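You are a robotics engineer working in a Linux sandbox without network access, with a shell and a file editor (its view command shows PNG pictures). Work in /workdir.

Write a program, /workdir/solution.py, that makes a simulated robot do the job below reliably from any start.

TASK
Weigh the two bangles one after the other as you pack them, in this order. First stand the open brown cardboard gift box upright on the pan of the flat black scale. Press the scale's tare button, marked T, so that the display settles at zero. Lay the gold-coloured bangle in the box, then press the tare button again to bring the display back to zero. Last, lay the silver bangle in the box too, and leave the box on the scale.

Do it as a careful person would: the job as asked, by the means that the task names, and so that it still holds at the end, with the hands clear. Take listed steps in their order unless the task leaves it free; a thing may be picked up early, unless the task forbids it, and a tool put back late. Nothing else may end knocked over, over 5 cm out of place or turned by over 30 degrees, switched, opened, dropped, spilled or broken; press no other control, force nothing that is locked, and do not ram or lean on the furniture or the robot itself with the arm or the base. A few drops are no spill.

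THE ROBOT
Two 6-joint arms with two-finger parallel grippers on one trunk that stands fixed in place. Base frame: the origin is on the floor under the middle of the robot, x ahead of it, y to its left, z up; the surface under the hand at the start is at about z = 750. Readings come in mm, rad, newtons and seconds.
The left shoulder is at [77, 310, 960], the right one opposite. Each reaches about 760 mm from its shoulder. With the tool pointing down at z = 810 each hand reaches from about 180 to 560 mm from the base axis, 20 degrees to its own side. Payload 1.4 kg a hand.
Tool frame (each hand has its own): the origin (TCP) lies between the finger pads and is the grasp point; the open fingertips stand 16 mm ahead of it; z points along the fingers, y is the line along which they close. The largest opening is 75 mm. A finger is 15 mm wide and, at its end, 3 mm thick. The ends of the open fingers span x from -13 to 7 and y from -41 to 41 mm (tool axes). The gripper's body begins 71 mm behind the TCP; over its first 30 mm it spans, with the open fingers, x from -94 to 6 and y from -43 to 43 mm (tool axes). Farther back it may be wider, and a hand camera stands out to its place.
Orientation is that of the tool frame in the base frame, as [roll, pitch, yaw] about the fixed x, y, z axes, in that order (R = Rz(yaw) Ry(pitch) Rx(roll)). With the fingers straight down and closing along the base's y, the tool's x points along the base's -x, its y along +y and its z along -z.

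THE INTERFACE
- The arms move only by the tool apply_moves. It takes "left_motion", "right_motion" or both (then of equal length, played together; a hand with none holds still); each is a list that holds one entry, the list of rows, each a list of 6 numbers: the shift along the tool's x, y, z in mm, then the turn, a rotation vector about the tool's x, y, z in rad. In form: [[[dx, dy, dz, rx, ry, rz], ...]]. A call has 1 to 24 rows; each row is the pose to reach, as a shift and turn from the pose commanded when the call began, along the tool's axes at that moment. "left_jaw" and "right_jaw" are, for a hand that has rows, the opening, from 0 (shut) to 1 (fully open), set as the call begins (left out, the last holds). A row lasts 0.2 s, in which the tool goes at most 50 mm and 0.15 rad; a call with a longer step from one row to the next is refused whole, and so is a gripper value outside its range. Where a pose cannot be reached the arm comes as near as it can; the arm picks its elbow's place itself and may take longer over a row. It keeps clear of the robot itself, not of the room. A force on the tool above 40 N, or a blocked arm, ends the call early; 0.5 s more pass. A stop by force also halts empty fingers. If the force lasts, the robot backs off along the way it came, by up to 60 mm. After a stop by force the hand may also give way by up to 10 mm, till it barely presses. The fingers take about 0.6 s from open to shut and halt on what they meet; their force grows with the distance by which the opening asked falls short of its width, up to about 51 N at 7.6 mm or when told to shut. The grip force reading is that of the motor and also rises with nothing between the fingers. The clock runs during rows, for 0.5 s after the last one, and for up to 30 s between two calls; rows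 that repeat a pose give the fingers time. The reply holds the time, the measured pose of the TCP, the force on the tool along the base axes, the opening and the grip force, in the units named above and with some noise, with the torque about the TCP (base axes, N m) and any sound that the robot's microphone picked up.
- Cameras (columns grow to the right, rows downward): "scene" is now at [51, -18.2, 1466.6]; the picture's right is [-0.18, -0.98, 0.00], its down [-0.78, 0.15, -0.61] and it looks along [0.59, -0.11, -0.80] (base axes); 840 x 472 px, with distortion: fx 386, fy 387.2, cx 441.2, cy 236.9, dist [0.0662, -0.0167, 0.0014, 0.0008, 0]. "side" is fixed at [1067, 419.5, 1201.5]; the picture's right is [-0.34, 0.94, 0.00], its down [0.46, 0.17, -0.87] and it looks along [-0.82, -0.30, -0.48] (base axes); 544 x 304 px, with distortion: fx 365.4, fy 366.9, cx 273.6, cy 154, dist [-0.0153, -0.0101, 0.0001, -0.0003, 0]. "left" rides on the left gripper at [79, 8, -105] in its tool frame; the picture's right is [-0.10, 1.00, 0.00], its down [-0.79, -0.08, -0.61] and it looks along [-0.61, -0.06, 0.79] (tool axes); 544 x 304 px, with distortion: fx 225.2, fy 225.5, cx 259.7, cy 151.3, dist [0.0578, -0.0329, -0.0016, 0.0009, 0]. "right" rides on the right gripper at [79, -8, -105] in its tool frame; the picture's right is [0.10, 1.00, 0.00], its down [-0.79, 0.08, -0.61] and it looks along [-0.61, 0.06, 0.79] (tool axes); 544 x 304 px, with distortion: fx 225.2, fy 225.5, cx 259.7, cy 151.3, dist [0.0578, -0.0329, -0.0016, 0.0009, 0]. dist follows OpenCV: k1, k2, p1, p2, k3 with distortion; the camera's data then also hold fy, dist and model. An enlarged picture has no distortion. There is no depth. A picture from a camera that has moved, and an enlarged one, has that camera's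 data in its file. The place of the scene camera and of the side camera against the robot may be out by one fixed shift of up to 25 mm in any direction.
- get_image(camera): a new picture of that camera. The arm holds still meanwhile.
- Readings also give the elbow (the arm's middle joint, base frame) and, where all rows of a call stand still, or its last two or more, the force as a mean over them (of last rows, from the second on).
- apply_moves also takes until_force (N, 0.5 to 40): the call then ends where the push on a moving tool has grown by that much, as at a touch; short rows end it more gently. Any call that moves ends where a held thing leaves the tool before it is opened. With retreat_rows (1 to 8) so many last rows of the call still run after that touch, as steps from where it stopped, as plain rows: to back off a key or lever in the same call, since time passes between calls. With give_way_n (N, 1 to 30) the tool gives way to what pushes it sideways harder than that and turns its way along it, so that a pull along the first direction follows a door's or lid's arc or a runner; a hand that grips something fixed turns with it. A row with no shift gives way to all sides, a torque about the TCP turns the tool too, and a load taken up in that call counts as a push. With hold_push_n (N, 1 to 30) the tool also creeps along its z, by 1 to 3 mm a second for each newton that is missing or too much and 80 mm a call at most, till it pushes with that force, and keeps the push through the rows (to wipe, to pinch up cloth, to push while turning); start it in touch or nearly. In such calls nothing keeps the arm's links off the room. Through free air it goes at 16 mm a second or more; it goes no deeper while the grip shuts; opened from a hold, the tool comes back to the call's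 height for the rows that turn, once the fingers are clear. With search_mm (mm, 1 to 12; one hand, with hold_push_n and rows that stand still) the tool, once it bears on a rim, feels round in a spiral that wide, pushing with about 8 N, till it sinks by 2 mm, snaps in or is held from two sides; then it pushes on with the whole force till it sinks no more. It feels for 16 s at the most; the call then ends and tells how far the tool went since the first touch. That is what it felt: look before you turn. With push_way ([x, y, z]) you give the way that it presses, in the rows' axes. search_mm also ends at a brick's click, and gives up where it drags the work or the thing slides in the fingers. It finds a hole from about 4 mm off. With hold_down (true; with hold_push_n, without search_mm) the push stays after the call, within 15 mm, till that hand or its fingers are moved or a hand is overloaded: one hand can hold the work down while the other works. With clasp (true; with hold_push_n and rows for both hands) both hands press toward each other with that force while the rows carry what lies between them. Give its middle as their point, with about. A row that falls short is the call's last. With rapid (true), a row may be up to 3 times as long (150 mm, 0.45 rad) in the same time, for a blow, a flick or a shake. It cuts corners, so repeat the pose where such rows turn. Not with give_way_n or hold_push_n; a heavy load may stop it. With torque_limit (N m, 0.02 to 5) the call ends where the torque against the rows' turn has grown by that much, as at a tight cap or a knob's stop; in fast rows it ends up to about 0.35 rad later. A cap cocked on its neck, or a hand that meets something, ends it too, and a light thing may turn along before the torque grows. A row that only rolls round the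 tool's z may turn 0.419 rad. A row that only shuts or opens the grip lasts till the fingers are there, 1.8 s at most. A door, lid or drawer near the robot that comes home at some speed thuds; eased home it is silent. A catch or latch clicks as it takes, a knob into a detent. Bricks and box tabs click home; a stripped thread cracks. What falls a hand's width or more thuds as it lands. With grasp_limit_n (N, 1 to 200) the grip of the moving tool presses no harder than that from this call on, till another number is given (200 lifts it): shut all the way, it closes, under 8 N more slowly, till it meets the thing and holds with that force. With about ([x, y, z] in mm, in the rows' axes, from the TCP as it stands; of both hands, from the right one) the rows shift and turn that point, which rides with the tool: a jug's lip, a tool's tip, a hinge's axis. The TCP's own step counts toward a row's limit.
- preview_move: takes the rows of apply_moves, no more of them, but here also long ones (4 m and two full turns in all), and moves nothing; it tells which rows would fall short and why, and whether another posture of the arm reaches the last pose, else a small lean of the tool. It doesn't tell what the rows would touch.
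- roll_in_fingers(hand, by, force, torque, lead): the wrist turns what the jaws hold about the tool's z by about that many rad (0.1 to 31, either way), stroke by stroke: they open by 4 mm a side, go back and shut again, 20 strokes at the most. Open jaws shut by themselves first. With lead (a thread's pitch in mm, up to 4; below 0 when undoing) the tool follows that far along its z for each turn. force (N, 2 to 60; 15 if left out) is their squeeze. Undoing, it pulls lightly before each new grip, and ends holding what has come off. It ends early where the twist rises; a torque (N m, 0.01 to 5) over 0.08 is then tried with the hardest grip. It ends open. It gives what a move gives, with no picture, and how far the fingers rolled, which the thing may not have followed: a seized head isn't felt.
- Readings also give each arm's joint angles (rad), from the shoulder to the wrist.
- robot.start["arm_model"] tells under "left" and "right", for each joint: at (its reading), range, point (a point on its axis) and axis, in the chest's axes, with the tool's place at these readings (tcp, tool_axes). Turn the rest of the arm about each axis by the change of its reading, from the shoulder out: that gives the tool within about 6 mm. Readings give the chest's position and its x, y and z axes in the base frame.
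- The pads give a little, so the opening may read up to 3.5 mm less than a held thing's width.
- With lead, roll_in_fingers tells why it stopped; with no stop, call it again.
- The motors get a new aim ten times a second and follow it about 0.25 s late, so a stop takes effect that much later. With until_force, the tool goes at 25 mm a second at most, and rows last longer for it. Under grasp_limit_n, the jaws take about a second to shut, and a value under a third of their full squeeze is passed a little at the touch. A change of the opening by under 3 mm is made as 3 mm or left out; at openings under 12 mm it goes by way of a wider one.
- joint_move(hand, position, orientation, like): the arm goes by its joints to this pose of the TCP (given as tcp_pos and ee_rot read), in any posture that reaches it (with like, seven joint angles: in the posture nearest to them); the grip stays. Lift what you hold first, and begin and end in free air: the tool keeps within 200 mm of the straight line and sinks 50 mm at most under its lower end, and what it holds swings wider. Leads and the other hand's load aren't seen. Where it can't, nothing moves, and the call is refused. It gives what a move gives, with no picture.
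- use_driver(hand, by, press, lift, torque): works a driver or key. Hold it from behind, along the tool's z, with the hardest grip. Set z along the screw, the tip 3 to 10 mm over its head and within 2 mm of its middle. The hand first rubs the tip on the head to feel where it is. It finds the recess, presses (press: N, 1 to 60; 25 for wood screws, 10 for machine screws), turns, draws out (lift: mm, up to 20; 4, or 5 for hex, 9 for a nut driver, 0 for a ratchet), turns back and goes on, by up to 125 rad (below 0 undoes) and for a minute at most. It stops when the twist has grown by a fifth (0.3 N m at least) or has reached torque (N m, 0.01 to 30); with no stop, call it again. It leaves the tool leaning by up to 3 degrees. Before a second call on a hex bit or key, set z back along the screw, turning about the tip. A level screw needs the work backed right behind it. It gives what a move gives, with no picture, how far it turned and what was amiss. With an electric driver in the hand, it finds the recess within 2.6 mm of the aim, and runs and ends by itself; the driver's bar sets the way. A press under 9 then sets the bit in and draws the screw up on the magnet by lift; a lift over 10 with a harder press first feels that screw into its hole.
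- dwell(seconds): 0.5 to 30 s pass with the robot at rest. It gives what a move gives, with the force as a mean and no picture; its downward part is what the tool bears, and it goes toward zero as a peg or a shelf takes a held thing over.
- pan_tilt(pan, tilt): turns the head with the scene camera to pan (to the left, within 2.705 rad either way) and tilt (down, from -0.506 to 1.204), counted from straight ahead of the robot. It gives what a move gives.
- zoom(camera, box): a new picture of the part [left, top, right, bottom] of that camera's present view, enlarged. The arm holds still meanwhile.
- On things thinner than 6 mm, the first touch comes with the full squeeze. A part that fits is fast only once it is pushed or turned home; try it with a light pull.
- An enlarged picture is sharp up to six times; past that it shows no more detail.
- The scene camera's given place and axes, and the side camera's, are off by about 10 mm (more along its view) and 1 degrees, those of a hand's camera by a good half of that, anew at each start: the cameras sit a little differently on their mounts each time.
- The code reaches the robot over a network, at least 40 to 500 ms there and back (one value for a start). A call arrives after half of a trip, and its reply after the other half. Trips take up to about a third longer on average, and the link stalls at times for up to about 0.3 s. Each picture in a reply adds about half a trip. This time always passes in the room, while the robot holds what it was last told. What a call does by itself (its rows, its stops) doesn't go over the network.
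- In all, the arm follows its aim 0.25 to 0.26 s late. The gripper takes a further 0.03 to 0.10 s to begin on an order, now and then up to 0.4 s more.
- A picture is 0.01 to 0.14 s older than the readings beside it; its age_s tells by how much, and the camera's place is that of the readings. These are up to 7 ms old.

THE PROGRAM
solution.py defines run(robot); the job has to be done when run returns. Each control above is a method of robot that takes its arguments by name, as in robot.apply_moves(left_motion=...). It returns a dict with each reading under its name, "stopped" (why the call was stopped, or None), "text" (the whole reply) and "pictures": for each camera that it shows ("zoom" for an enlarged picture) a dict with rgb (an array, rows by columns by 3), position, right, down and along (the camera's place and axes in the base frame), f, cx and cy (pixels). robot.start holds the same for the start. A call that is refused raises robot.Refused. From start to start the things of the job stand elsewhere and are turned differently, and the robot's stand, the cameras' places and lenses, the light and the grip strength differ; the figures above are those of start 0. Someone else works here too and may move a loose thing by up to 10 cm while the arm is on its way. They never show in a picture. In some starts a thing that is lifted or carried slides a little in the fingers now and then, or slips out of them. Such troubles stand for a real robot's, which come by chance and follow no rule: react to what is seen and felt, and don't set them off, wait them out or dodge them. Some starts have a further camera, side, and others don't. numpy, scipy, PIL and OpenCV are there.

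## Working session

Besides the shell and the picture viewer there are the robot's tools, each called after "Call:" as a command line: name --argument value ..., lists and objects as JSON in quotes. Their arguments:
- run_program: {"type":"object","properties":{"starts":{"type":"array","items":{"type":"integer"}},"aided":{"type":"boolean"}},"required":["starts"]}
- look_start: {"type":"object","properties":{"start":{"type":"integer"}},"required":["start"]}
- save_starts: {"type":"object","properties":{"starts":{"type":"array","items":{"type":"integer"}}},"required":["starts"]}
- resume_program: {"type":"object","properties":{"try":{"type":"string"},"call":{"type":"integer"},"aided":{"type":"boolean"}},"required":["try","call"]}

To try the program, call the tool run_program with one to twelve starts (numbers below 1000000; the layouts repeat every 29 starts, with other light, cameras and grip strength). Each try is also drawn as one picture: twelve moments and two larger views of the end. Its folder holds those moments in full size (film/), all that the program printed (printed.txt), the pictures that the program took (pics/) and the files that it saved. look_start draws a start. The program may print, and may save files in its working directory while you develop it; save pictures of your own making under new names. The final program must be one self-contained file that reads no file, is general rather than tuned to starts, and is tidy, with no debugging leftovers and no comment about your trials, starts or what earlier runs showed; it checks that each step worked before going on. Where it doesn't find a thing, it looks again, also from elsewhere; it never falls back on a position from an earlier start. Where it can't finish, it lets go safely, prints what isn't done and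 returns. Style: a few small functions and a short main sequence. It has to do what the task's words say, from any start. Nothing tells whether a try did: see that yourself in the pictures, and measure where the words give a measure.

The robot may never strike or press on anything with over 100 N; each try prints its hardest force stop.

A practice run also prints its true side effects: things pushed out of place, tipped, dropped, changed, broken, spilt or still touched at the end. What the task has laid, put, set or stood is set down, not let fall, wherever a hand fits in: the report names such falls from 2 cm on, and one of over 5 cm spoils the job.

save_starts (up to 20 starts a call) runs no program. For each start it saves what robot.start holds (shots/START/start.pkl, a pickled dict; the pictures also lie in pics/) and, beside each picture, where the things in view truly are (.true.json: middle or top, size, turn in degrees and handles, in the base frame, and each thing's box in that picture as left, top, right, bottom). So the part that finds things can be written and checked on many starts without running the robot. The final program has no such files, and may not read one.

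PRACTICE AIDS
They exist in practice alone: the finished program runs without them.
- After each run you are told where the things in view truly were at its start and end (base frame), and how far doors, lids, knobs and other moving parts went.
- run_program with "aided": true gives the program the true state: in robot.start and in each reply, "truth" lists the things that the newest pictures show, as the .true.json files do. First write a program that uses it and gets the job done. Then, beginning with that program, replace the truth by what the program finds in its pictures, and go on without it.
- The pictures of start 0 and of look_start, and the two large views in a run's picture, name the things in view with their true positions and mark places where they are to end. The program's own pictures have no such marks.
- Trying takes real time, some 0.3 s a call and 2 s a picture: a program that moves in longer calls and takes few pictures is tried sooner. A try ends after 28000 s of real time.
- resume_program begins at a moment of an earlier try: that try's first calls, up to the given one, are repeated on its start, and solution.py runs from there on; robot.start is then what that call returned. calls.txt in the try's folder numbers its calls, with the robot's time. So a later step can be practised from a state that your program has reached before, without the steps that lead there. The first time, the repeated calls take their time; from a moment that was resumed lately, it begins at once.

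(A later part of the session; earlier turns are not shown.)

Call:
run_program --starts '[226,23,52]'

```text
start 226: the program ran to its end; ended at 384 s after 217 calls; force stops 0; side effects: none; picture: runs/043_start226/film.png
truly, at the start (base frame, mm): gift box middle [776.0, 183.0, 764.0], turned -162.0 degrees; kitchen scale pan top [585.0, -20.0, 768.0], turned -135.0 degrees; kitchen scale tare button middle [473.0, 15.0, 769.0], slid to -0.0 (shut 0.0, open 2.0); brass bangle middle [357.0, -88.0, 752.0], turned -96.0 degrees; gift box top [776.0, 183.0, 751.0], turned -162.0 degrees; silver bangle middle [441.0, -237.0, 752.0], turned -64.0 degrees; kitchen scale middle [573.0, -7.0, 759.0], turned -135.0 degrees; pliers middle [630.0, -259.0, 758.0], turned -65.0 degrees; teaspoon middle [523.0, -382.0, 757.0], turned -50.0 degrees
truly, at the end (base frame, mm): gift box middle [579.0, -22.0, 782.0], turned 168.0 degrees; kitchen scale pan top [585.0, -20.0, 768.0], turned -135.0 degrees; kitchen scale tare button middle [473.0, 15.0, 769.0], slid to -0.0 (shut 0.0, open 2.0); brass bangle middle [585.0, -15.0, 772.0], turned -88.0 degrees; gift box top [579.0, -22.0, 769.0], turned 168.0 degrees; silver bangle middle [580.0, -18.0, 777.0], turned -28.0 degrees
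truly, parts that move: kitchen scale tare button slides from 0 (shut) to 2 (open) mm: -0 at the start, -0 to 1 on the way, -0 at the end; bead organiser lid turns from 0 (shut) to 110 (open) degrees: -0 at the start, -0 to -0 on the way, -0 at the end; top right bead cabinet drawer slides from 0 (shut) to 125 (open) mm: 0 at the start, 0 to 0 on the way, 0 at the end; middle right bead cabinet drawer slides from 0 (shut) to 125 (open) mm: 0 at the start, 0 to 0 on the way, 0 at the end; middle third bead cabinet drawer slides from 0 (shut) to 125 (open) mm: 0 at the start, 0 to 0 on the way, 0 at the end; middle second bead cabinet drawer slides from 0 (shut) to 125 (open) mm: 0 at the start, 0 to 0 on the way, 0 at the end
ZERO? None 58
TEST gold on the rim, call 89
ZERO? None 114
TEST full box moved, call 184
Done: both bangles are weighed and lie in the box on the scale.

start 23: the program ran to its end; ended at 341 s after 219 calls; force stops 0; side effects: none; picture: runs/043_start23/film.png
truly, at the start (base frame, mm): gift box middle [776.0, 182.0, 764.0], turned -162.0 degrees; kitchen scale pan top [585.0, -20.0, 768.0], turned -135.0 degrees; kitchen scale tare button middle [473.0, 15.0, 769.0], slid to -0.0 (shut 0.0, open 2.0); brass bangle middle [357.0, -88.0, 752.0], turned -96.0 degrees; gift box top [776.0, 182.0, 751.0], turned -162.0 degrees; silver bangle middle [441.0, -237.0, 752.0], turned -64.0 degrees; kitchen scale middle [573.0, -7.0, 759.0], turned -135.0 degrees; pliers middle [630.0, -259.0, 758.0], turned -65.0 degrees; teaspoon middle [523.0, -382.0, 757.0], turned -50.0 degrees; ruler middle [615.0, -375.0, 751.0], turned -43.0 degrees
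truly, at the end (base frame, mm): gift box middle [581.0, -20.0, 782.0], turned 167.0 degrees; kitchen scale pan top [585.0, -20.0, 768.0], turned -135.0 degrees; kitchen scale tare button middle [473.0, 15.0, 769.0], slid to -0.0 (shut 0.0, open 2.0); brass bangle middle [590.0, -16.0, 772.0], turned -88.0 degrees; gift box top [581.0, -20.0, 769.0], turned 167.0 degrees; silver bangle middle [583.0, -20.0, 777.0], turned -36.0 degrees
truly, parts that move: kitchen scale tare button slides from 0 (shut) to 2 (open) mm: -0 at the start, -0 to 1.9 on the way, -0 at the end; bead organiser lid turns from 0 (shut) to 110 (open) degrees: -0 at the start, -0 to -0 on the way, -0 at the end; top right bead cabinet drawer slides from 0 (shut) to 125 (open) mm: 0 at the start, 0 to 0 on the way, 0 at the end; middle right bead cabinet drawer slides from 0 (shut) to 125 (open) mm: 0 at the start, 0 to 0 on the way, 0 at the end; top third bead cabinet drawer slides from 0 (shut) to 125 (open) mm: 0 at the start, 0 to 0 on the way, 0 at the end; middle third bead cabinet drawer slides from 0 (shut) to 125 (open) mm: 0 at the start, 0 to 0 on the way, 0 at the end; bottom third bead cabinet drawer slides from 0 (shut) to 125 (open) mm: 0 at the start, 0 to 0 on the way, 0 at the end
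ZERO? None 58
TEST gold on the rim, call 89
ZERO? None 115
TEST full box moved, call 190
Done: both bangles are weighed and lie in the box on the scale.

start 52: the program ran to its end; ended at 429 s after 221 calls; force stops 0; side effects: none; picture: runs/043_start52/film.png
truly, at the start (base frame, mm): gift box middle [776.0, 182.0, 764.0], turned -162.0 degrees; kitchen scale pan top [585.0, -20.0, 768.0], turned -135.0 degrees; kitchen scale tare button middle [473.0, 15.0, 769.0], slid to -0.0 (shut 0.0, open 2.0); brass bangle middle [357.0, -88.0, 752.0], turned -96.0 degrees; gift box top [776.0, 182.0, 751.0], turned -162.0 degrees; silver bangle middle [441.0, -237.0, 752.0], turned -64.0 degrees; teaspoon middle [523.0, -382.0, 757.0], turned -50.0 degrees; pliers middle [630.0, -259.0, 758.0], turned -65.0 degrees; kitchen scale middle [573.0, -7.0, 759.0], turned -135.0 degrees; ruler middle [615.0, -375.0, 751.0], turned -43.0 degrees
truly, at the end (base frame, mm): gift box middle [578.0, -23.0, 782.0], turned 167.0 degrees; kitchen scale pan top [585.0, -20.0, 768.0], turned -135.0 degrees; kitchen scale tare button middle [473.0, 15.0, 769.0], slid to -0.0 (shut 0.0, open 2.0); brass bangle middle [586.0, -19.0, 772.0], turned -118.0 degrees; gift box top [578.0, -23.0, 769.0], turned 167.0 degrees; silver bangle middle [580.0, -19.0, 777.0], turned -68.0 degrees
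truly, parts that move: kitchen scale tare button slides from 0 (shut) to 2 (open) mm: -0 at the start, -0 to 1.9 on the way, -0 at the end; bead organiser lid turns from 0 (shut) to 110 (open) degrees: -0 at the start, -0 to -0 on the way, -0 at the end; top right bead cabinet drawer slides from 0 (shut) to 125 (open) mm: 0 at the start, 0 to 0 on the way, 0 at the end; middle right bead cabinet drawer slides from 0 (shut) to 125 (open) mm: 0 at the start, 0 to 0 on the way, 0 at the end; middle second bead cabinet drawer slides from 0 (shut) to 125 (open) mm: 0 at the start, 0 to 0 on the way, 0 at the end; top second bead cabinet drawer slides from 0 (shut) to 125 (open) mm: 0 at the start, 0 to 0 on the way, 0 at the end
ZERO? None 57
TEST gold on the rim, call 87
ZERO? None 112
TEST full box moved, call 190
Done: both bangles are weighed and lie in the box on the scale.
```

```bash
cd /workdir && ls && cat build.sh && wc -l src/* && cat src/50_job.py
```

```text
__pycache__
base.py
boxset.pkl
boxset.py
build.sh
chk.py
dat.py
dbg_keep.py
debug.py
dev.py
e1.py
e2.py
e3.py
e4.py
e5.py
e6.py
e7.py
e8.py
e9.py
ed.py
final_v1.py
final_v2.py
final_v3.py
fits.pkl
hm.py
ims.pkl
inject.py
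inject2.py
inject3.py
inject4.py
kin.py
mkprobe.py
mkscale.py
mkset.py
mont.py
o0.txt
o1.txt
o_after.txt
o_before.txt
p1.py
p2.py
pics
runs
scaleset.pkl
sh.py
sh2.py
shots
solution.py
src
src_v1
src_v2
src_v3
src_v4
src_v5
src_v6
src_v6b
start0
t1.py
t10.py
t11.py
t12.py
t13.py
t14.py
t2.py
t20.py
t21.py
t22.py
t23.py
t24.py
t25.py
t26.py
t27.py
t28.py
t29.py
t3.py
t30.py
t31.py
t32.py
t33.py
t34.py
t4.py
t5.py
t6.py
t7.py
t8.py
t9.py
t_down.py
t_fb.py
t_in.py
t_reach.py
t_wide.py
tab.py
v
wide.txt
zs.py
#!/bin/sh
cd /workdir; if [ "$1" = final ]; then cat src/[0-9]*.py > solution.py; else cat src/[0-9]*.py debug.py > solution.py; fi; python3 -m py_compile solution.py && wc -l solution.py
   88 src/10_geom.py
  298 src/20_vision.py
  303 src/30_arm.py
  122 src/40_plan.py
  308 src/50_job.py
 1119 total
# ---------------------------------------------------------------- handling

HOVER = 80.0


def look(hand, kind, expected):
    """Finds a thing with the hand's camera, drawing back for a wider view if need be."""
    for radius in (50, 110, 110):
        pose = hand.see(kind, expected, radius)
        if pose is not None:
            return pose
        hand.go(backed(hand.pose, 40))
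    raise Trouble(f"the {hand.side} hand can't see the {kind.name}")


def line_up(hand, kind, place, aims, clearance, opening):
    """Follows a thing by the hand's camera till the hand is `clearance` short of the best of its aims."""
    distance = HOVER
    hand.travel(backed(choose(hand, aims(place)).tool, distance), opening=opening)
    for turn in range(9):
        before, near = hand.pose, distance == clearance
        place = look(hand, kind, place)
        aim = choose(hand, aims(place), firmness=turn)
        off = apart(backed(aim.tool, distance), hand.pose)
        if near and off < 4 + turn:
            return aim
        if near and apart(before, hand.pose) > 20:
            clearance = min(clearance + 15, HOVER)
        elif near and off > 30:
            hand.go(backed(hand.pose, HOVER - clearance))
        distance = HOVER if off > 30 and turn < 4 else clearance
        hand.follow(hand.route(backed(aim.tool, distance)), stride=20)
    raise Trouble(f"the {hand.side} hand can't line up with the {kind.name}")


def straddle(hand, kind, place, picks):
    """Brings the open fingers round a thing's wall."""
    aim = line_up(hand, kind, place, picks, 35 if kind is BOX else 20, PINCH_OPENING)
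    if kind is BOX:
        hand.go(aim.tool, stride=8)
    else:
        hand.touch_down(aim.tool)
    if apart(hand.pose, aim.tool) > 14:
        hand.release(PINCH_OPENING)
        raise Trouble(f"the fingers don't get down to the {kind.name}")


def grasp_seen(hand, kind):
    """The tool's pose in the frame of the thing that it holds, which may have slid or swung in the fingers."""
    expected, tip, pivot = hand.pose @ hand.grasp.inverse(), hand.pose(TIP), hand.grasp(TIP)
    view = hand.view(disc(expected(kind.level * Z), kind.size + 15))
    slide, steps = (15, 1) if kind is BOX else (2, 8)
    swings = [0.2 * hand.pose.R @ way for way in [Y, -Y] + [k * X for k in range(-steps, steps + 1)]]
    fit = max((refine(view, kind, expected.turned(rot(swing), tip), slack=[slide] * 3 + [0.2] * 3, pivot=pivot)
               for swing in swings), key=lambda fit: merit(fit) - 0.1 * (expected.inverse() @ fit.pose).tilt())
    seen = merit(fit) > 0.45 and np.linalg.norm(fit.pose(pivot) - tip) < 20
    if not (seen if kind is BOX else hand.opening > 2):
        raise Trouble(f"the {kind.name} isn't in the {hand.side} hand")
    return fit.pose.inverse() @ hand.pose if seen else hand.grasp


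def underside(hand, kind, tool):
    """The height of the held thing's lowest point with the tool at this pose."""
    return (tool @ hand.grasp.inverse())(disc(0 * Z, 0.8 * kind.size))[:, 2].min()


def check_grasp(hand, kind):
    """Looks how the thing sits in the fingers. If it has sagged, lifts it back to its height and looks again."""
    height = underside(hand, kind, hand.pose)
    for _ in range(4):
        hand.grasp = grasp_seen(hand, kind)
        sag = height - underside(hand, kind, hand.pose)
        if sag < 10:
            return
        hand.rise(hand.pose.p[2] + sag)


def carry(hand, kind, goal):
    """Takes a held thing to the goal low over the table, at the goal's height for the last stretch."""
    route = hand.route(goal)
    places = np.array([(pose @ hand.grasp.inverse()).p for pose in route])
    lowest = np.array([underside(hand, kind, pose) for pose in route])
    left = np.linalg.norm(flat(places - places[-1]), axis=1)
    if left[0] > 20:
        wanted = np.interp(left, [120, max(left[0], 140)], [lowest[-1], lowest[0]])
        route = [pose.moved(up * Z) for pose, up in zip(route, wanted - lowest)]
        hand.rise(route[0].p[2])
    hand.follow(route, stride=20)


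def lower(hand, kind, grasp, goal):
    """Lowers a held thing till it rests, and returns how far above the goal that was.
    A bangle that hangs down from its intended `grasp` is stood on its far side and laid over that."""
    hanging, lying = (unit(goal.R @ (pose.inverse().p - TIP)) for pose in (hand.grasp, grasp))
    if kind.tube and hanging[2] < -0.3:
        spokes = unit(np.linspace(hanging, flat(lying), 12)[:-2])
        arc = [goal.moved(RING_RADIUS * (unit(flat(lying)) - spoke) * [1.5, 1.5, 2] + 3 * Z) for spoke in spokes]
        hand.play(between(hand.pose, arc[0], 8, 0.08) + arc)
    return hand.touch_down(goal)


def put(hand, kind, grasp, base_kind, base, settings):
    """Carries a held thing over the scale or the box, lines it up by sight, and lowers it till it rests."""
    check_grasp(hand, kind)
    for turn in range(9):
        aim = choose(hand, settings(base, hand.grasp if kind is BOX else grasp), firmness=max(0, turn - 1))
        lift = base.p[2] + base_kind.level + 13 - underside(hand, kind, aim.tool)
        hover = aim.tool.moved(lift * Z + (kind is not BOX) * flat(base.p - aim.thing.p))
        if turn and apart(hover.moved((hand.pose.p[2] - hover.p[2]) * Z), hand.pose) < 3 + turn / 2:
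            if lower(hand, kind, grasp, aim.tool) < 14:
                return base
            hand.rise(hover.p[2])
        carry(hand, kind, hover)
        check_grasp(hand, kind)
        seen = hand.see(base_kind, base, hidden=held_solids(kind, hand.pose @ hand.grasp.inverse()))
        if base_kind is BOX and (seen is None or np.linalg.norm(flat(seen.p - base.p)) > 35):
            raise Trouble("the box is no longer seen where it was")
        base = seen or base
    raise Trouble(f"the {kind.name} can't be set down")


def put_back(hand, kind, grasp, origin):
    """Sets whatever is still in the fingers down where it was taken from."""
    for _ in range(3):
        with suppress(Trouble, hand.robot.Refused):
            if hand.opening > 0.2:
                carry(hand, kind, origin.moved(max(hand.pose.p[2] - origin.p[2], 15) * Z))
                lower(hand, kind, grasp, origin)
            return


def leave_box(hand, box, rest):
    """Checks that the box stayed as the fingers drew back from `rest`; if it is wedged on them, sets it down again."""
    for lift in (8, 12):
        along = box.moved(hand.pose.p - rest.p)
        view = hand.view(disc(along.p + BOX.level * Z, BOX.size + 15))
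        stayed = merit(find(view, BOX, box, 15))
        if stayed > 0.75 or merit(find(view, BOX, along, 15)) < max(stayed, 0.55):
            break
        hand.touch_down(rest)
        hand.grip(0, rows=6)
        hand.rise(hand.pose.p[2] + lift)
        rest = hand.pose
        hand.release(PACKING_OPENING)


def transfer(hands, kind, place, picks, base_kind, base, settings):
    """Moves a thing onto the scale or into the box. The silver bangle is let go with the fingertips just above
    the gold one, so that they don't spread between that and the box's wall."""
    hand, hold = plan_transfer(hands, kind, lambda hold: picks(place, hold), lambda grasp: settings(base, grasp))
    grasp = pinch(kind, hold)
    hand.misses.append(hold)
    hand.travel(backed(choose(hand, settings(base, grasp)).tool, HOVER), opening=FULL_OPENING)
    hand.calibrate()
    base, lean = hand.see(base_kind, base) or base, hand.lean
    straddle(hand, kind, place, lambda place: picks(place, hold))
    origin, hand.lean, hand.grasp = Pose(hand.read.p, lean @ hand.read.R), lean, grasp
    try:
        hand.grip(0, rows=6, grasp_limit_n=20)
        hand.rise(origin.p[2] + 28)
        base = put(hand, kind, grasp, base_kind, base, settings)
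        if kind is SILVER:
            hand.rise(hand.pose.p[2] + 2 * RING_TUBE + 1)
    except (Trouble, hand.robot.Refused):
        put_back(hand, kind, grasp, origin)
        raise
    finally:
        rest = hand.pose
        hand.release(PINCH_OPENING if kind is BOX else PACKING_OPENING)
    if kind is not BOX:
        leave_box(hand, base, rest)
    hand.misses.pop()


def off_pan(box, scale):
    return np.linalg.norm(flat(box.p - scale(PAN)))


def press_tare(hand, scale):
    """Presses the button, unless the box has been moved. Returns whether it clicked, and whether zero was seen."""
    _, tool, scale = line_up(hand, SCALE, scale, presses, 20, 0)
    box = find(hand.view(disc(scale(PAN), BOX.size + 100)), BOX, upright(scale(PAN) - SCALE_HEIGHT / 2 * Z), 100)
    if believable(box) and off_pan(box.pose, scale) > 30:
        raise Trouble("the box has been moved")
    hand.touch_down(tool, push=28)
    clicked = hand.clicked
    hand.rise(tool.p[2] + 50)
    hand.robot.dwell(seconds=1.5)
    return clicked, shows_zero(hand.view(disc(scale(DISPLAY), 45)), hand.see(SCALE, scale) or scale)


def lies_in(head, kind, box):
    """Whether a bangle is seen to lie flat inside the box; gold is faint on cardboard."""
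    fit = find_leaning(head.view(disc(box.p, 85)), kind, upright(box(BOX_WALL * Z)), 20)
    inside = box.inverse() @ fit.pose
    return merit(fit) > 0.5 and np.abs(inside.p[:2]).max() < 22 and inside.tilt() < 0.25


# ---------------------------------------------------------------- the job

class Job:
    """The steps of the job. Each looks afresh with the arms parked, and raises Trouble unless it is seen to be done."""

    def __init__(self, robot):
        self.robot, self.head = robot, Head(robot)
        self.hands, self.places = [Hand(robot, "left"), Hand(robot, "right")], {}

    def find(self, kind):
        """Looks for a thing where it was last seen, then where a bangle may have fallen, then all over the table."""
        last = self.places.get(kind.name)
        place = last and (self.head.see(kind, last, 30) or self.fallen(kind, last))
        if place is None:
            heights = SCALE_HEIGHT + np.array([0, -20, 20]) if kind is SCALE else np.array([0, SCALE_HEIGHT])
            place = self.head.search(kind, TABLE_Z + heights)
        self.places[kind.name] = place
        return place

    def fallen(self, kind, last):
        """The pose of a bangle that slipped on its way from `last` and leans on the scale or the box, or None."""
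        if not kind.tube:
            return None
        scale = self.places[SCALE.name]
        out = unit(flat(last.p - scale(PAN)))
        ring = self.head.see(kind, Pose(scale(PAN) + 50 * out + 5 * Z, rot(0.55 * np.cross(Z, out))), 110)
        return ring if ring and gap([flat(ring.p)], SCALE, scale) < RING_RADIUS else None

    def park(self):
        for hand in self.hands:
            hand.park()

    def survey(self):
        for hand in self.hands:
            hand.calibrate()
        for kind in (SCALE, BOX, GOLD, SILVER):
            self.find(kind)

    def move_box(self, scale, box, filled):
        """Stands the box on the pan, with the fingertips above the bangles that it may be `filled` with."""
        reached = [scale(PAN), self.places[GOLD.name].p, self.places[SILVER.name].p]
        packer = min(self.hands, key=lambda hand: np.linalg.norm(flat(reached - hand.base), axis=1).max())
        transfer(self.hands, BOX, box, lambda box, hold: box_picks(box.moved(3.5 * filled * Z), hold),
                 SCALE, scale, lambda scale, grasp: box_settings(scale, grasp, packer))
        self.places[BOX.name] = upright(scale(PAN))

    def move_bangle(self, kind, box):
        others = [(other, self.places[other.name]) for other in (SCALE, BOX, GOLD, SILVER) if other is not kind]
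        transfer(self.hands, kind, self.find(kind), lambda ring, hold: ring_picks(ring, hold, others),
                 BOX, box, ring_settings)
        self.places[kind.name] = box.moved(BOX_WALL * Z)

    def pack(self, *bangles):
        """Does what is missing till the box is seen on the pan with these bangles in it; the last hides the first."""
        for _ in range(4):
            scale, box = self.find(SCALE), self.find(BOX)
            if off_pan(box, scale) > 20 or box.tilt() > 0.15:
                self.move_box(scale, box, len(bangles))
            else:
                missing = list(takewhile(lambda kind: not lies_in(self.head, kind, box), reversed(bangles)))
                if not missing:
                    return
                self.move_bangle(missing[-1], box)
            self.park()
        raise Trouble("the box and the bangles don't stay where they are put")

    def tare(self, *bangles):
        """Zeroes the scale with the box and these bangles on it."""
        self.pack(*bangles)
        scale = self.places[SCALE.name]
        hand = min(self.hands, key=lambda hand: cheapest(hand, presses(scale)).cost
                   + np.linalg.norm(scale(BUTTON) - hand.base) / 100 + 3 * len(hand.misses))
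        hand.misses.append("press")
        clicked, close_by = press_tare(hand, scale)
        self.park()
        scale = self.find(SCALE)
        if off_pan(self.find(BOX), scale) > 30:
            raise Trouble("the box was moved during the tare")
        readings = [close_by, shows_zero(self.head.view(disc(scale(DISPLAY), 45)), scale)]
        if not (True in readings or (clicked and False not in readings)):
            raise Trouble("the display isn't at zero")

    def persist(self, step, tries=6):
        """Tries a step till it checks out."""
        for hand in self.hands:
            hand.misses.clear()
        for _ in range(tries):
            try:
                self.park()
                step()
                return True
            except (Trouble, self.robot.Refused) as trouble:
                print(f"Setback: {trouble}")
        return False


def run(robot):
    job = Job(robot)
    steps = [("find the scale, the box and the bangles", job.survey),
             ("stand the box on the scale", job.pack),
             ("tare the box", job.tare),
             ("lay the gold bangle in the box", lambda: job.pack(GOLD)),
             ("tare the gold bangle", lambda: job.tare(GOLD)),
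             ("lay the silver bangle in the box", lambda: job.pack(GOLD, SILVER))]
    for k, (_, step) in enumerate(steps):
        if not job.persist(step):
            job.persist(job.park, tries=2)
            print("Not done:", "; ".join(words for words, _ in steps[k:]))
            return
    print("Done: both bangles are weighed and lie in the box on the scale.")
```

```bash
cd /workdir && cat src/10_geom.py src/20_vision.py
```

```text
"""Weigh two bangles into a gift box on a kitchen scale, taring after the box and after the first bangle.

Things are found by fitting their outlines to pictures: roughly with the head camera, then closely
with the camera of the hand that works, relative to that hand's own fingertips.
"""
from collections import namedtuple
from contextlib import suppress
from itertools import takewhile

import cv2
import numpy as np
from scipy.ndimage import gaussian_filter1d, maximum_filter
from scipy.spatial.transform import Rotation

X, Y, Z = np.eye(3)
DOWN = np.diag([-1.0, 1.0, -1.0])

# Sizes in mm. Each thing's own frame lies in the middle of its underside, the scale's on its top.
TABLE_Z, SCALE_HEIGHT = 750.0, 18.0
BOX_HALF, BOX_HEIGHT, BOX_WALL = 45.0, 28.0, 1.5
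RING_RADIUS, RING_TUBE = 33.1, 2.5
PAN = np.array([0.0, 18.0, 0.0])
DISPLAY = np.array([0.0, -85.0, 0.2])
BUTTON = np.array([55.0, -85.0, 3.0])
TIP = np.array([1.0, 0.0, 16.0])
FULL_OPENING = 75.0


class Trouble(Exception):
    """A step of the job could not be done."""


def rot(vector):
    return cv2.Rodrigues(np.asarray(vector, float))[0]


def rotvec(matrix):
    return Rotation.from_matrix(matrix).as_rotvec()


def unit(v):
    return v / np.maximum(np.linalg.norm(v, axis=-1, keepdims=True), 1e-9)


def flat(v):
    return v * [1, 1, 0]


def heading(v):
    return np.arctan2(v[1], v[0])


def levelling(up):
    """The least turn that brings the direction `up` to the vertical."""
    return rot(unit(np.cross(up, Z)) * np.arccos(np.clip(up[2], -1, 1)))


class Pose(namedtuple("Pose", "p R")):
    """A place and an orientation. `a @ b` chains poses, `a(points)` maps points out of a's frame."""

    def __call__(self, points):
        return np.asarray(points, float) @ self.R.T + self.p

    def __matmul__(self, other):
        return Pose(self(other.p), self.R @ other.R)

    def inverse(self):
        return Pose(-self.R.T @ self.p, self.R.T)

    def moved(self, shift):
        return Pose(self.p + shift, self.R)

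    def turned(self, turn, about):
        return Pose(about + turn @ (self.p - about), turn @ self.R)

    def tilt(self):
        return np.arccos(np.clip(abs(self.R[2, 2]), 0, 1))


def upright(place, yaw=0.0):
    return Pose(np.asarray(place, float), rot(yaw * Z))


def disc(centre, radius):
    """Eight points on a level circle."""
    return np.array([centre + rot(k * np.pi / 4 * Z) @ X * radius for k in range(8)])


# ---------------------------------------------------------------- outlines of the things

def polyline(corners, spacing, weight=1.0, sense=1):
    """Rows (point, tangent, weight, sense) along an edge that is brighter on its right (1), left (-1) or either (0)."""
    corners, rows = np.asarray(corners, float), []
    for a, b in zip(corners, corners[1:]):
        n = max(1, int(np.linalg.norm(b - a) / spacing))
        rows += [np.r_[a + (b - a) * (k + 0.5) / n, unit(b - a), weight, sense] for k in range(n)]
    return np.array(rows)


def rectangle(half_x, half_y):
    return np.array([[half_x, -half_y, 0], [half_x, half_y, 0], [-half_x, half_y, 0],
                     [-half_x, -half_y, 0], [half_x, -half_y, 0]])


def box_outline(eye):
    """Three edges of each wall: the top and the foot of the face that is seen from `eye`, and the rim's other edge."""
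    inner, edges = BOX_HALF - BOX_WALL, [[], [], []]
    for out in (X, Y, -X, -Y):
        outside = eye @ out > BOX_HALF
        ends = np.outer([1, -1] if outside else [-1, 1], np.cross(Z, out) * (inner - 3))
        face, back = (BOX_HALF, inner) if outside else (inner, BOX_HALF)
        foot = polyline(ends + out * face, 5, 0.5, 0 if outside else -1)
        if not outside:
            foot[:, 2] = BOX_WALL
            through = foot[:, :3] + (eye - foot[:, :3]) * (BOX_HEIGHT - BOX_WALL) / (eye[2] - BOX_WALL)
            foot[:, 6] *= np.abs(through[:, :2]).max(axis=1) < inner - 2
        edges[0].append(polyline(ends + out * face + BOX_HEIGHT * Z, 5))
        edges[1].append(polyline(ends + out * back + BOX_HEIGHT * Z, 5, 0.5, -1))
        edges[2].append(foot)
    return np.vstack(sum(edges, []))


def scale_outline(eye):
    """The rounded plate, the display and the stem and bar of the T."""
    arc = np.linspace(0, np.pi / 2, 4)
    corners = [np.array([sx * 66.5, 1.3 + sy * 91.7, 0]) + rot((a + k * np.pi / 2) * Z) @ X * 18.1
               for k, (sx, sy) in enumerate([(1, 1), (-1, 1), (-1, -1), (1, -1)]) for a in arc]
    plate = polyline(corners + corners[:1], 9)
    facing = np.sum(np.cross(plate[:, 3:6], Z) * (eye - plate[:, :3]), axis=1) > 0
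    plate[:, 2] = np.where(facing, -4, -1.4)
    plate[facing, 6] = 0.2
    letter = [[[-1.2, -4, 0], [-1.2, 2, 0]], [[1.5, 2, 0], [1.5, -4, 0]], [[-3.5, 5, 0], [3.5, 5, 0]]]
    return np.vstack([plate, polyline(DISPLAY + rectangle(30.5, 12.5)[::-1], 4)]
                     + [polyline(BUTTON + stroke, 1.9, 2.0) for stroke in letter])


def ring_outline(eye):
    """The middle line of a bangle's tube."""
    a = np.linspace(0, 2 * np.pi, 61)
    return polyline(np.c_[RING_RADIUS * np.cos(a), RING_RADIUS * np.sin(a), np.full(61, RING_TUBE)], 10)


def finger_outline(eye):
    """The edges round the tips of the open fingers, in the tool's frame, as the hand's camera sees them."""
    edge = np.array([[-24, 0.5, -6], [-4.7, 0.3, 16], [7, 0.3, 16], [7, 2.9, 16], [7, 6.4, -4]])
    edge += Y * FULL_OPENING / 2
    return np.vstack([polyline(edge[::-1], 1.2), polyline(edge * [1, -1, 1], 1.2)])


def finger_solids(opening):
    """Convex pieces that enclose the fingers and the gripper's body with a little to spare, in the tool's frame."""
    cuts = [[[x, y, z] for x in (back, 8) for y in (-1, thick)]
            for z, back, thick in ((17, -6, 4), (-18, -37, 11), (-70, -95, 31))]
    pieces = [np.array(a + b) + Y * opening / 2 for a, b in zip(cuts, cuts[1:])]
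    body = np.array([[x, y, z] for x in (-95, 8) for y in (-45, 45) for z in (-68, -90)])
    return pieces + [piece * [1, -1, 1] for piece in pieces] + [body]


def held_solids(kind, pose):
    """Convex pieces that enclose the box or a bangle."""
    if kind is BOX:
        return [pose(np.vstack([rectangle(48, 48) + z * Z for z in (-2, BOX_HEIGHT + 2)]))]
    piece = np.array([[RING_RADIUS + x, y, z] for x in (-3.5, 3) for y in (-7, 7) for z in (0, 2 * RING_TUBE)])
    return [(pose @ upright(0 * Z, k * np.pi / 8))(piece) for k in range(16)]


# tint: weights of log red, green and blue in which the thing stands out; tube: half width of a ridge, 0 for edges;
# level: height of its main outline; half: half its length and width; size: a radius that holds it;
# turns: the rotation vectors at which it looks different; contrast: the least step in the tint that counts.
Kind = namedtuple("Kind", "name outline tint tube level half size turns contrast")
GREY = (0.4, 0.4, 0.2)
BOX = Kind("box", box_outline, GREY, 0, BOX_HEIGHT, (45, 45), 70, np.outer(np.radians(range(0, 90, 6)), Z), 0.10)
SCALE = Kind("scale", scale_outline, GREY, 0, 0, (85, 110), 140, np.outer(np.radians(range(0, 360, 5)), Z), 0.15)
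GOLD = Kind("gold bangle", ring_outline, (0.6, 0, -1.0), RING_TUBE, RING_TUBE, (36, 36), 45, [0 * Z], 0.12)
SILVER = Kind("silver bangle", ring_outline, (-0.8, 0, 1.0), RING_TUBE, RING_TUBE, (36, 36), 45, [0 * Z], 0.10)
FINGERS = Kind("fingers", finger_outline, GREY, 0, 0, (13, 41), 50, [0 * Z], 0.12)
LEANS = np.vstack([0 * Z, disc(0 * Z, 0.3), disc(0 * Z, 0.55) @ rot(np.pi / 8 * Z), disc(0 * Z, 0.75)])


# ---------------------------------------------------------------- pictures

def sample(image, at, outside=np.nan):
    at = at.astype(np.float32)
    return cv2.remap(image, at[..., 0], at[..., 1], cv2.INTER_LINEAR,
                     borderMode=cv2.BORDER_CONSTANT, borderValue=(outside,) * 3)


def camera_pose(picture):
    axes = np.c_[picture["right"], picture["down"], picture["along"]]
    return Pose(np.array(picture["position"], float), Rotation.from_matrix(axes).as_matrix())


class View:
    """An undistorted picture with its camera. What the fingers hide is blanked to NaN."""

    def __init__(self, picture, camera=None):
        self.camera = camera or camera_pose(picture)
        self.f, self.centre = picture["f"], np.array([picture["cx"], picture["cy"]])
        self.logs = np.log(cv2.GaussianBlur(picture["rgb"].astype(np.float32), (0, 0), 0.6) + 8)

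    def project(self, points):
        q = self.camera.inverse()(points)
        return self.f * q[..., :2] / np.maximum(q[..., 2:], 1) + self.centre

    def blank(self, solid):
        mask = np.zeros(self.logs.shape[:2], np.uint8)
        cv2.fillConvexPoly(mask, cv2.convexHull(self.project(solid).astype(np.int32)), 1)
        self.logs[mask > 0] = np.nan

    def channel(self, tint):
        return self.logs @ np.array(tint, np.float32)

    def plan(self, tint, frame, half_x, half_y, step):
        """The x-y plane of `frame` as seen square on, with x along the columns and y along the rows."""
        x, y = np.meshgrid(np.arange(-half_x, half_x + step / 2, step), np.arange(-half_y, half_y + step / 2, step))
        at = self.project(frame(np.dstack([x, y, 0 * x])))
        pixels = step * self.f / np.linalg.norm(frame.p - self.camera.p)
        image = self.channel(tint)
        return sample(cv2.GaussianBlur(image, (0, 0), 0.35 * pixels) if pixels > 1.5 else image, at)


# ---------------------------------------------------------------- finding things

Fit = namedtuple("Fit", "pose match seen")


def edge_offsets(view, image, kind, pose, reach):
    """How far the picture's edges lie beside the outline at `pose`, looking `reach` mm to either side."""
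    rows = kind.outline(pose.inverse()(view.camera.p))
    points, tangents = pose(rows[:, :3]), rows[:, 3:6] @ pose.R.T
    at = view.project(points)
    across = unit(view.project(points + 0.1 * tangents) - at)[:, ::-1] * [-1, 1]
    mm = view.camera.inverse()(points)[:, 2] / view.f
    step = 0.25
    offsets = np.arange(-reach - 6, reach + 6 + step / 2, step)
    lines = at[:, None] + across[:, None] * (offsets / mm[:, None])[..., None]
    beside = across[:, None, ::-1] * [1, -1] * (0.8 / mm)[:, None, None]
    profile = (sample(image, lines - beside) + sample(image, lines) + sample(image, lines + beside)) / 3
    blur = max(0.3, reach / 10, 0.5 * np.median(mm), 0.4 * kind.tube)
    gap = int(round(1.5 * (kind.tube or blur) / step))
    if kind.tube:
        ground = np.median(np.nan_to_num(profile, nan=np.nanmedian(image[::8, ::8])), axis=1, keepdims=True)
        profile = 3 * kind.contrast * np.tanh(np.maximum(profile - ground, -kind.contrast) / (3 * kind.contrast))
    profile = gaussian_filter1d(profile, blur / step, axis=1, truncate=2)
    before, after = np.roll(profile, gap, axis=1), np.roll(profile, -gap, axis=1)
    response = profile - np.maximum(before, after) if kind.tube else after - before
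    seen = np.isfinite(response[:, len(offsets) // 2])
    response = np.nan_to_num(np.where(rows[:, 7:], response * rows[:, 7:], np.abs(response)))
    peaks = (response >= np.roll(response, 1, axis=1)) & (response >= np.roll(response, -1, axis=1))
    votes = response
    if kind is BOX:
        shading = np.minimum(np.roll(response, 3 * gap, axis=1), np.roll(response, -3 * gap, axis=1))
        response = np.maximum(response - np.maximum(shading, 0), 0)
        votes = np.tanh(response / (2 * kind.contrast))
        together = maximum_filter(votes * (rows[:, 6:7] > 0), (1, 5)).reshape(3, -1, len(offsets)).mean(axis=0)
        votes = votes * np.tile(together, (3, 1)) ** 2
    best = np.argmax(peaks * (np.abs(offsets) <= reach) * votes * np.exp(-0.7 * (offsets / reach) ** 2), axis=1)
    strength = response[np.arange(len(best)), best] * (np.abs(offsets[best]) <= reach)
    return points, across, mm, offsets[best], np.clip(strength / kind.contrast, 0, 1.5) * seen, rows[:, 6], seen


def refine(view, kind, start, reaches=(8, 8, 5, 5, 3, 3, 2, 1.5, 1.5),
           slack=(30, 30, 15, 0.08, 0.08, 0.3), pivot=0 * Z):
    """Fits the outline to the picture; `slack` is how far its `pivot` may well be shifted, and it turned about that."""
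    image, pose = view.channel(kind.tint), start
    prior = np.diag(1 / np.array(slack, float))
    for reach in reaches:
        points, across, mm, offset, strength, weight, seen = edge_offsets(view, image, kind, pose, reach)
        rays = view.camera.inverse()(points)
        normal = np.c_[across, -np.sum(across * rays[:, :2], axis=1) / rays[:, 2]] @ view.camera.R.T
        slope = np.c_[normal, np.cross(points - pose(pivot), normal)]
        drift = np.r_[start(pivot) - pose(pivot), rotvec(start.R @ pose.R.T)]
        change = np.zeros(6)
        for scatter in (0.6 * reach, 0.35 * reach, 0.25 * reach, 0.2 * reach):
            w = np.sqrt(weight * strength) / (1 + ((offset - slope @ change) / scatter) ** 2) / (2 * scatter)
            change = np.linalg.lstsq(np.r_[slope * w[:, None], prior], np.r_[offset * w, prior @ drift], rcond=None)[0]
        pose = pose.turned(rot(change[3:]), pose(pivot)).moved(change[:3])
    hit = np.minimum(strength, 1) * (np.abs(offset - slope @ change) < np.maximum(0.8, 0.7 * mm))
    weight = weight ** 2 if kind is BOX else weight
    return Fit(pose, (hit @ weight) / max(seen @ weight, 1e-6), (seen @ weight) / min(weight.sum(), 80))


def candidates(view, kind, around, radius, turns, count):
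    """The likeliest poses within `radius` of a place, by sliding the outline over a plan at that height."""
    step = 2.0 if kind is not SCALE else 3.0
    margin, half = int(kind.size / step) + 1, int(radius / step)
    extent = (margin + half) * step
    plan = cv2.GaussianBlur(view.plan(kind.tint, upright(around + kind.level * Z), extent, extent, step), (5, 5), 0.7)
    maps = []
    for a in np.arange(16) * np.pi / 8:
        cells = np.round((2.6 if kind.tube else 1.3) * np.array([np.sin(a), np.cos(a)])).astype(int)
        ahead, behind = np.roll(plan, -cells, axis=(0, 1)), np.roll(plan, cells, axis=(0, 1))
        value = plan - np.maximum(ahead, behind) if kind.tube else ahead - behind
        value = np.abs(value) if kind is BOX else value
        maps.append(np.nan_to_num(np.tanh(value / (2.5 * kind.contrast)), nan=0.15))
    rows = kind.outline(1e4 * Z)
    rows = rows[(np.abs(rows[:, 2] - kind.level) < 2) & (rows[:, 7] > 0)]
    sight = around + kind.level * Z - view.camera.p
    onto_plan = (np.eye(3) - np.outer(Z, sight / sight[2]))[:, :2]
    best, chosen = np.full((2 * half + 1,) * 2, -np.inf), np.zeros((2 * half + 1,) * 2, int)
    for n, turn in enumerate(turns):
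        points, tangents = np.array([rows[:, :3] - kind.level * Z, rows[:, 3:6]]) @ rot(turn).T @ onto_plan
        cells = np.clip(np.round(points / step).astype(int), -margin, margin) + margin
        ways = np.round(np.arctan2(-tangents[:, 0], tangents[:, 1]) * 8 / np.pi).astype(int) % 16
        score = sum(maps[k][y:y + 2 * half + 1, x:x + 2 * half + 1] for (x, y), k in zip(cells, ways))
        chosen[score > best] = n
        best = np.maximum(best, score)
    peaks = sorted(np.argwhere(best == maximum_filter(best, 7)), key=lambda cell: -best[tuple(cell)])
    return [Pose(around + step * np.array([x - half, y - half, 0]), rot(turns[chosen[y, x]])) for y, x in peaks[:count]]


def merit(fit):
    return fit.match * min(1, 0.4 + fit.seen)


def believable(fit):
    return merit(fit) > 0.62 and fit.seen > 0.25


def looks_brown(view, box):
    """Whether what shows through the box's opening has the colour of cardboard."""
    points = box(np.vstack([disc(BOX_HEIGHT * Z, radius) for radius in (12, 25, 36)]))
    logs = sample(view.logs, view.project(points)[None])[0]
    logs = logs[np.isfinite(logs[:, 0])]
    return len(logs) > 0 and np.median(-np.diff(logs), axis=0).min() > 0.09


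def find_leaning(view, kind, expected, radius):
    """The best fit of a bangle at any slant; of two slants that look alike, the one nearer to that expected."""
    def fitted(start):
        fit = refine(view, kind, refine(view, kind, start).pose)
        edge_on = abs(fit.pose.R[:, 2] @ unit(fit.pose.p - view.camera.p)) < 0.4
        unlikely = edge_on or fit.pose.tilt() > 1 or abs(fit.pose.p[2] - expected.p[2]) > 35
        return fit._replace(match=0 if unlikely else fit.match + 0.1)

    starts = [expected] + [start for up in (-12, 0, 12)
                           for start in candidates(view, kind, expected.p + up * Z, radius, LEANS, 4)]
    starts += [start.turned(rot(np.pi * unit(start.p - view.camera.p)), start.p) for start in starts]
    return max(map(fitted, starts), key=lambda fit: merit(fit) - 0.2 * (expected.inverse() @ fit.pose).tilt())


def find(view, kind, expected, radius, rise=11):
    """The best fit of a thing within `radius` of where it is expected, and about `rise` of that height.

    The expected pose is tried first, then the likeliest places round it, then shifts of the best fit so far.
    """
    def fitted(start):
        fit = refine(view, kind, start)
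        doubt = max(0, abs(fit.pose.p[2] - expected.p[2]) - rise) / 40 + max(0, fit.pose.tilt() - 0.5)
        return fit._replace(match=fit.match - doubt - (kind is BOX and not looks_brown(view, fit.pose)))

    def rank(fit):
        return merit(fit) - (kind is SCALE) * 0.6 * fit.pose.tilt()

    if kind.tube and expected.tilt() > 0.2:
        return find_leaning(view, kind, expected, radius)
    best = fitted(expected)
    if merit(best) < 0.93:
        turns = np.outer(heading(expected.R[:, 0]) + np.radians([-8, -4, 0, 4, 8]), Z) if kind is SCALE else kind.turns
        best = max([best] + [fitted(start) for up in np.arange(1 - rise, rise, 10)
                             for start in candidates(view, kind, expected.p + up * Z, radius, turns, 4)], key=rank)
    for _ in range(2):
        if best.match < 0.93:
            start = upright(flat(best.pose.p) + expected.p[2] * Z, heading(best.pose.R[:, 0]))
            nearby = [best.pose, start] + [start.moved(shift) for shift in disc(0 * Z, 11) @ start.R.T]
            best = max([best] + [fitted(start) for start in nearby], key=rank)
    return best


def shows_zero(view, scale):
    """Whether the display reads nought: True, False, or None if it can't be read."""
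    plan = view.plan(GREY, scale @ upright(DISPLAY), 28, 11, 0.25)[::-1]
    if not np.isfinite(plan).all():
        return None
    ink = cv2.morphologyEx(plan, cv2.MORPH_BLACKHAT, np.ones((21, 21)))
    ink = ink / np.maximum(cv2.dilate(ink, np.ones((89, 41))), 0.3)
    outlines, links = cv2.findContours((ink > 0.5).astype(np.uint8), cv2.RETR_CCOMP, cv2.CHAIN_APPROX_SIMPLE)
    boxes = [cv2.boundingRect(outline) for outline in outlines]
    glyphs = sorted((box[0], k) for k, box in enumerate(boxes) if links[0, k, 3] < 0 and box[3] > 30)
    if len(glyphs) < 2:
        return None
    first = glyphs[0][1]
    holes = [box[3] for k, box in enumerate(boxes) if links[0, k, 3] == first]
    return len(glyphs) == 2 and max(holes, default=0) > 0.55 * boxes[first][3]
```

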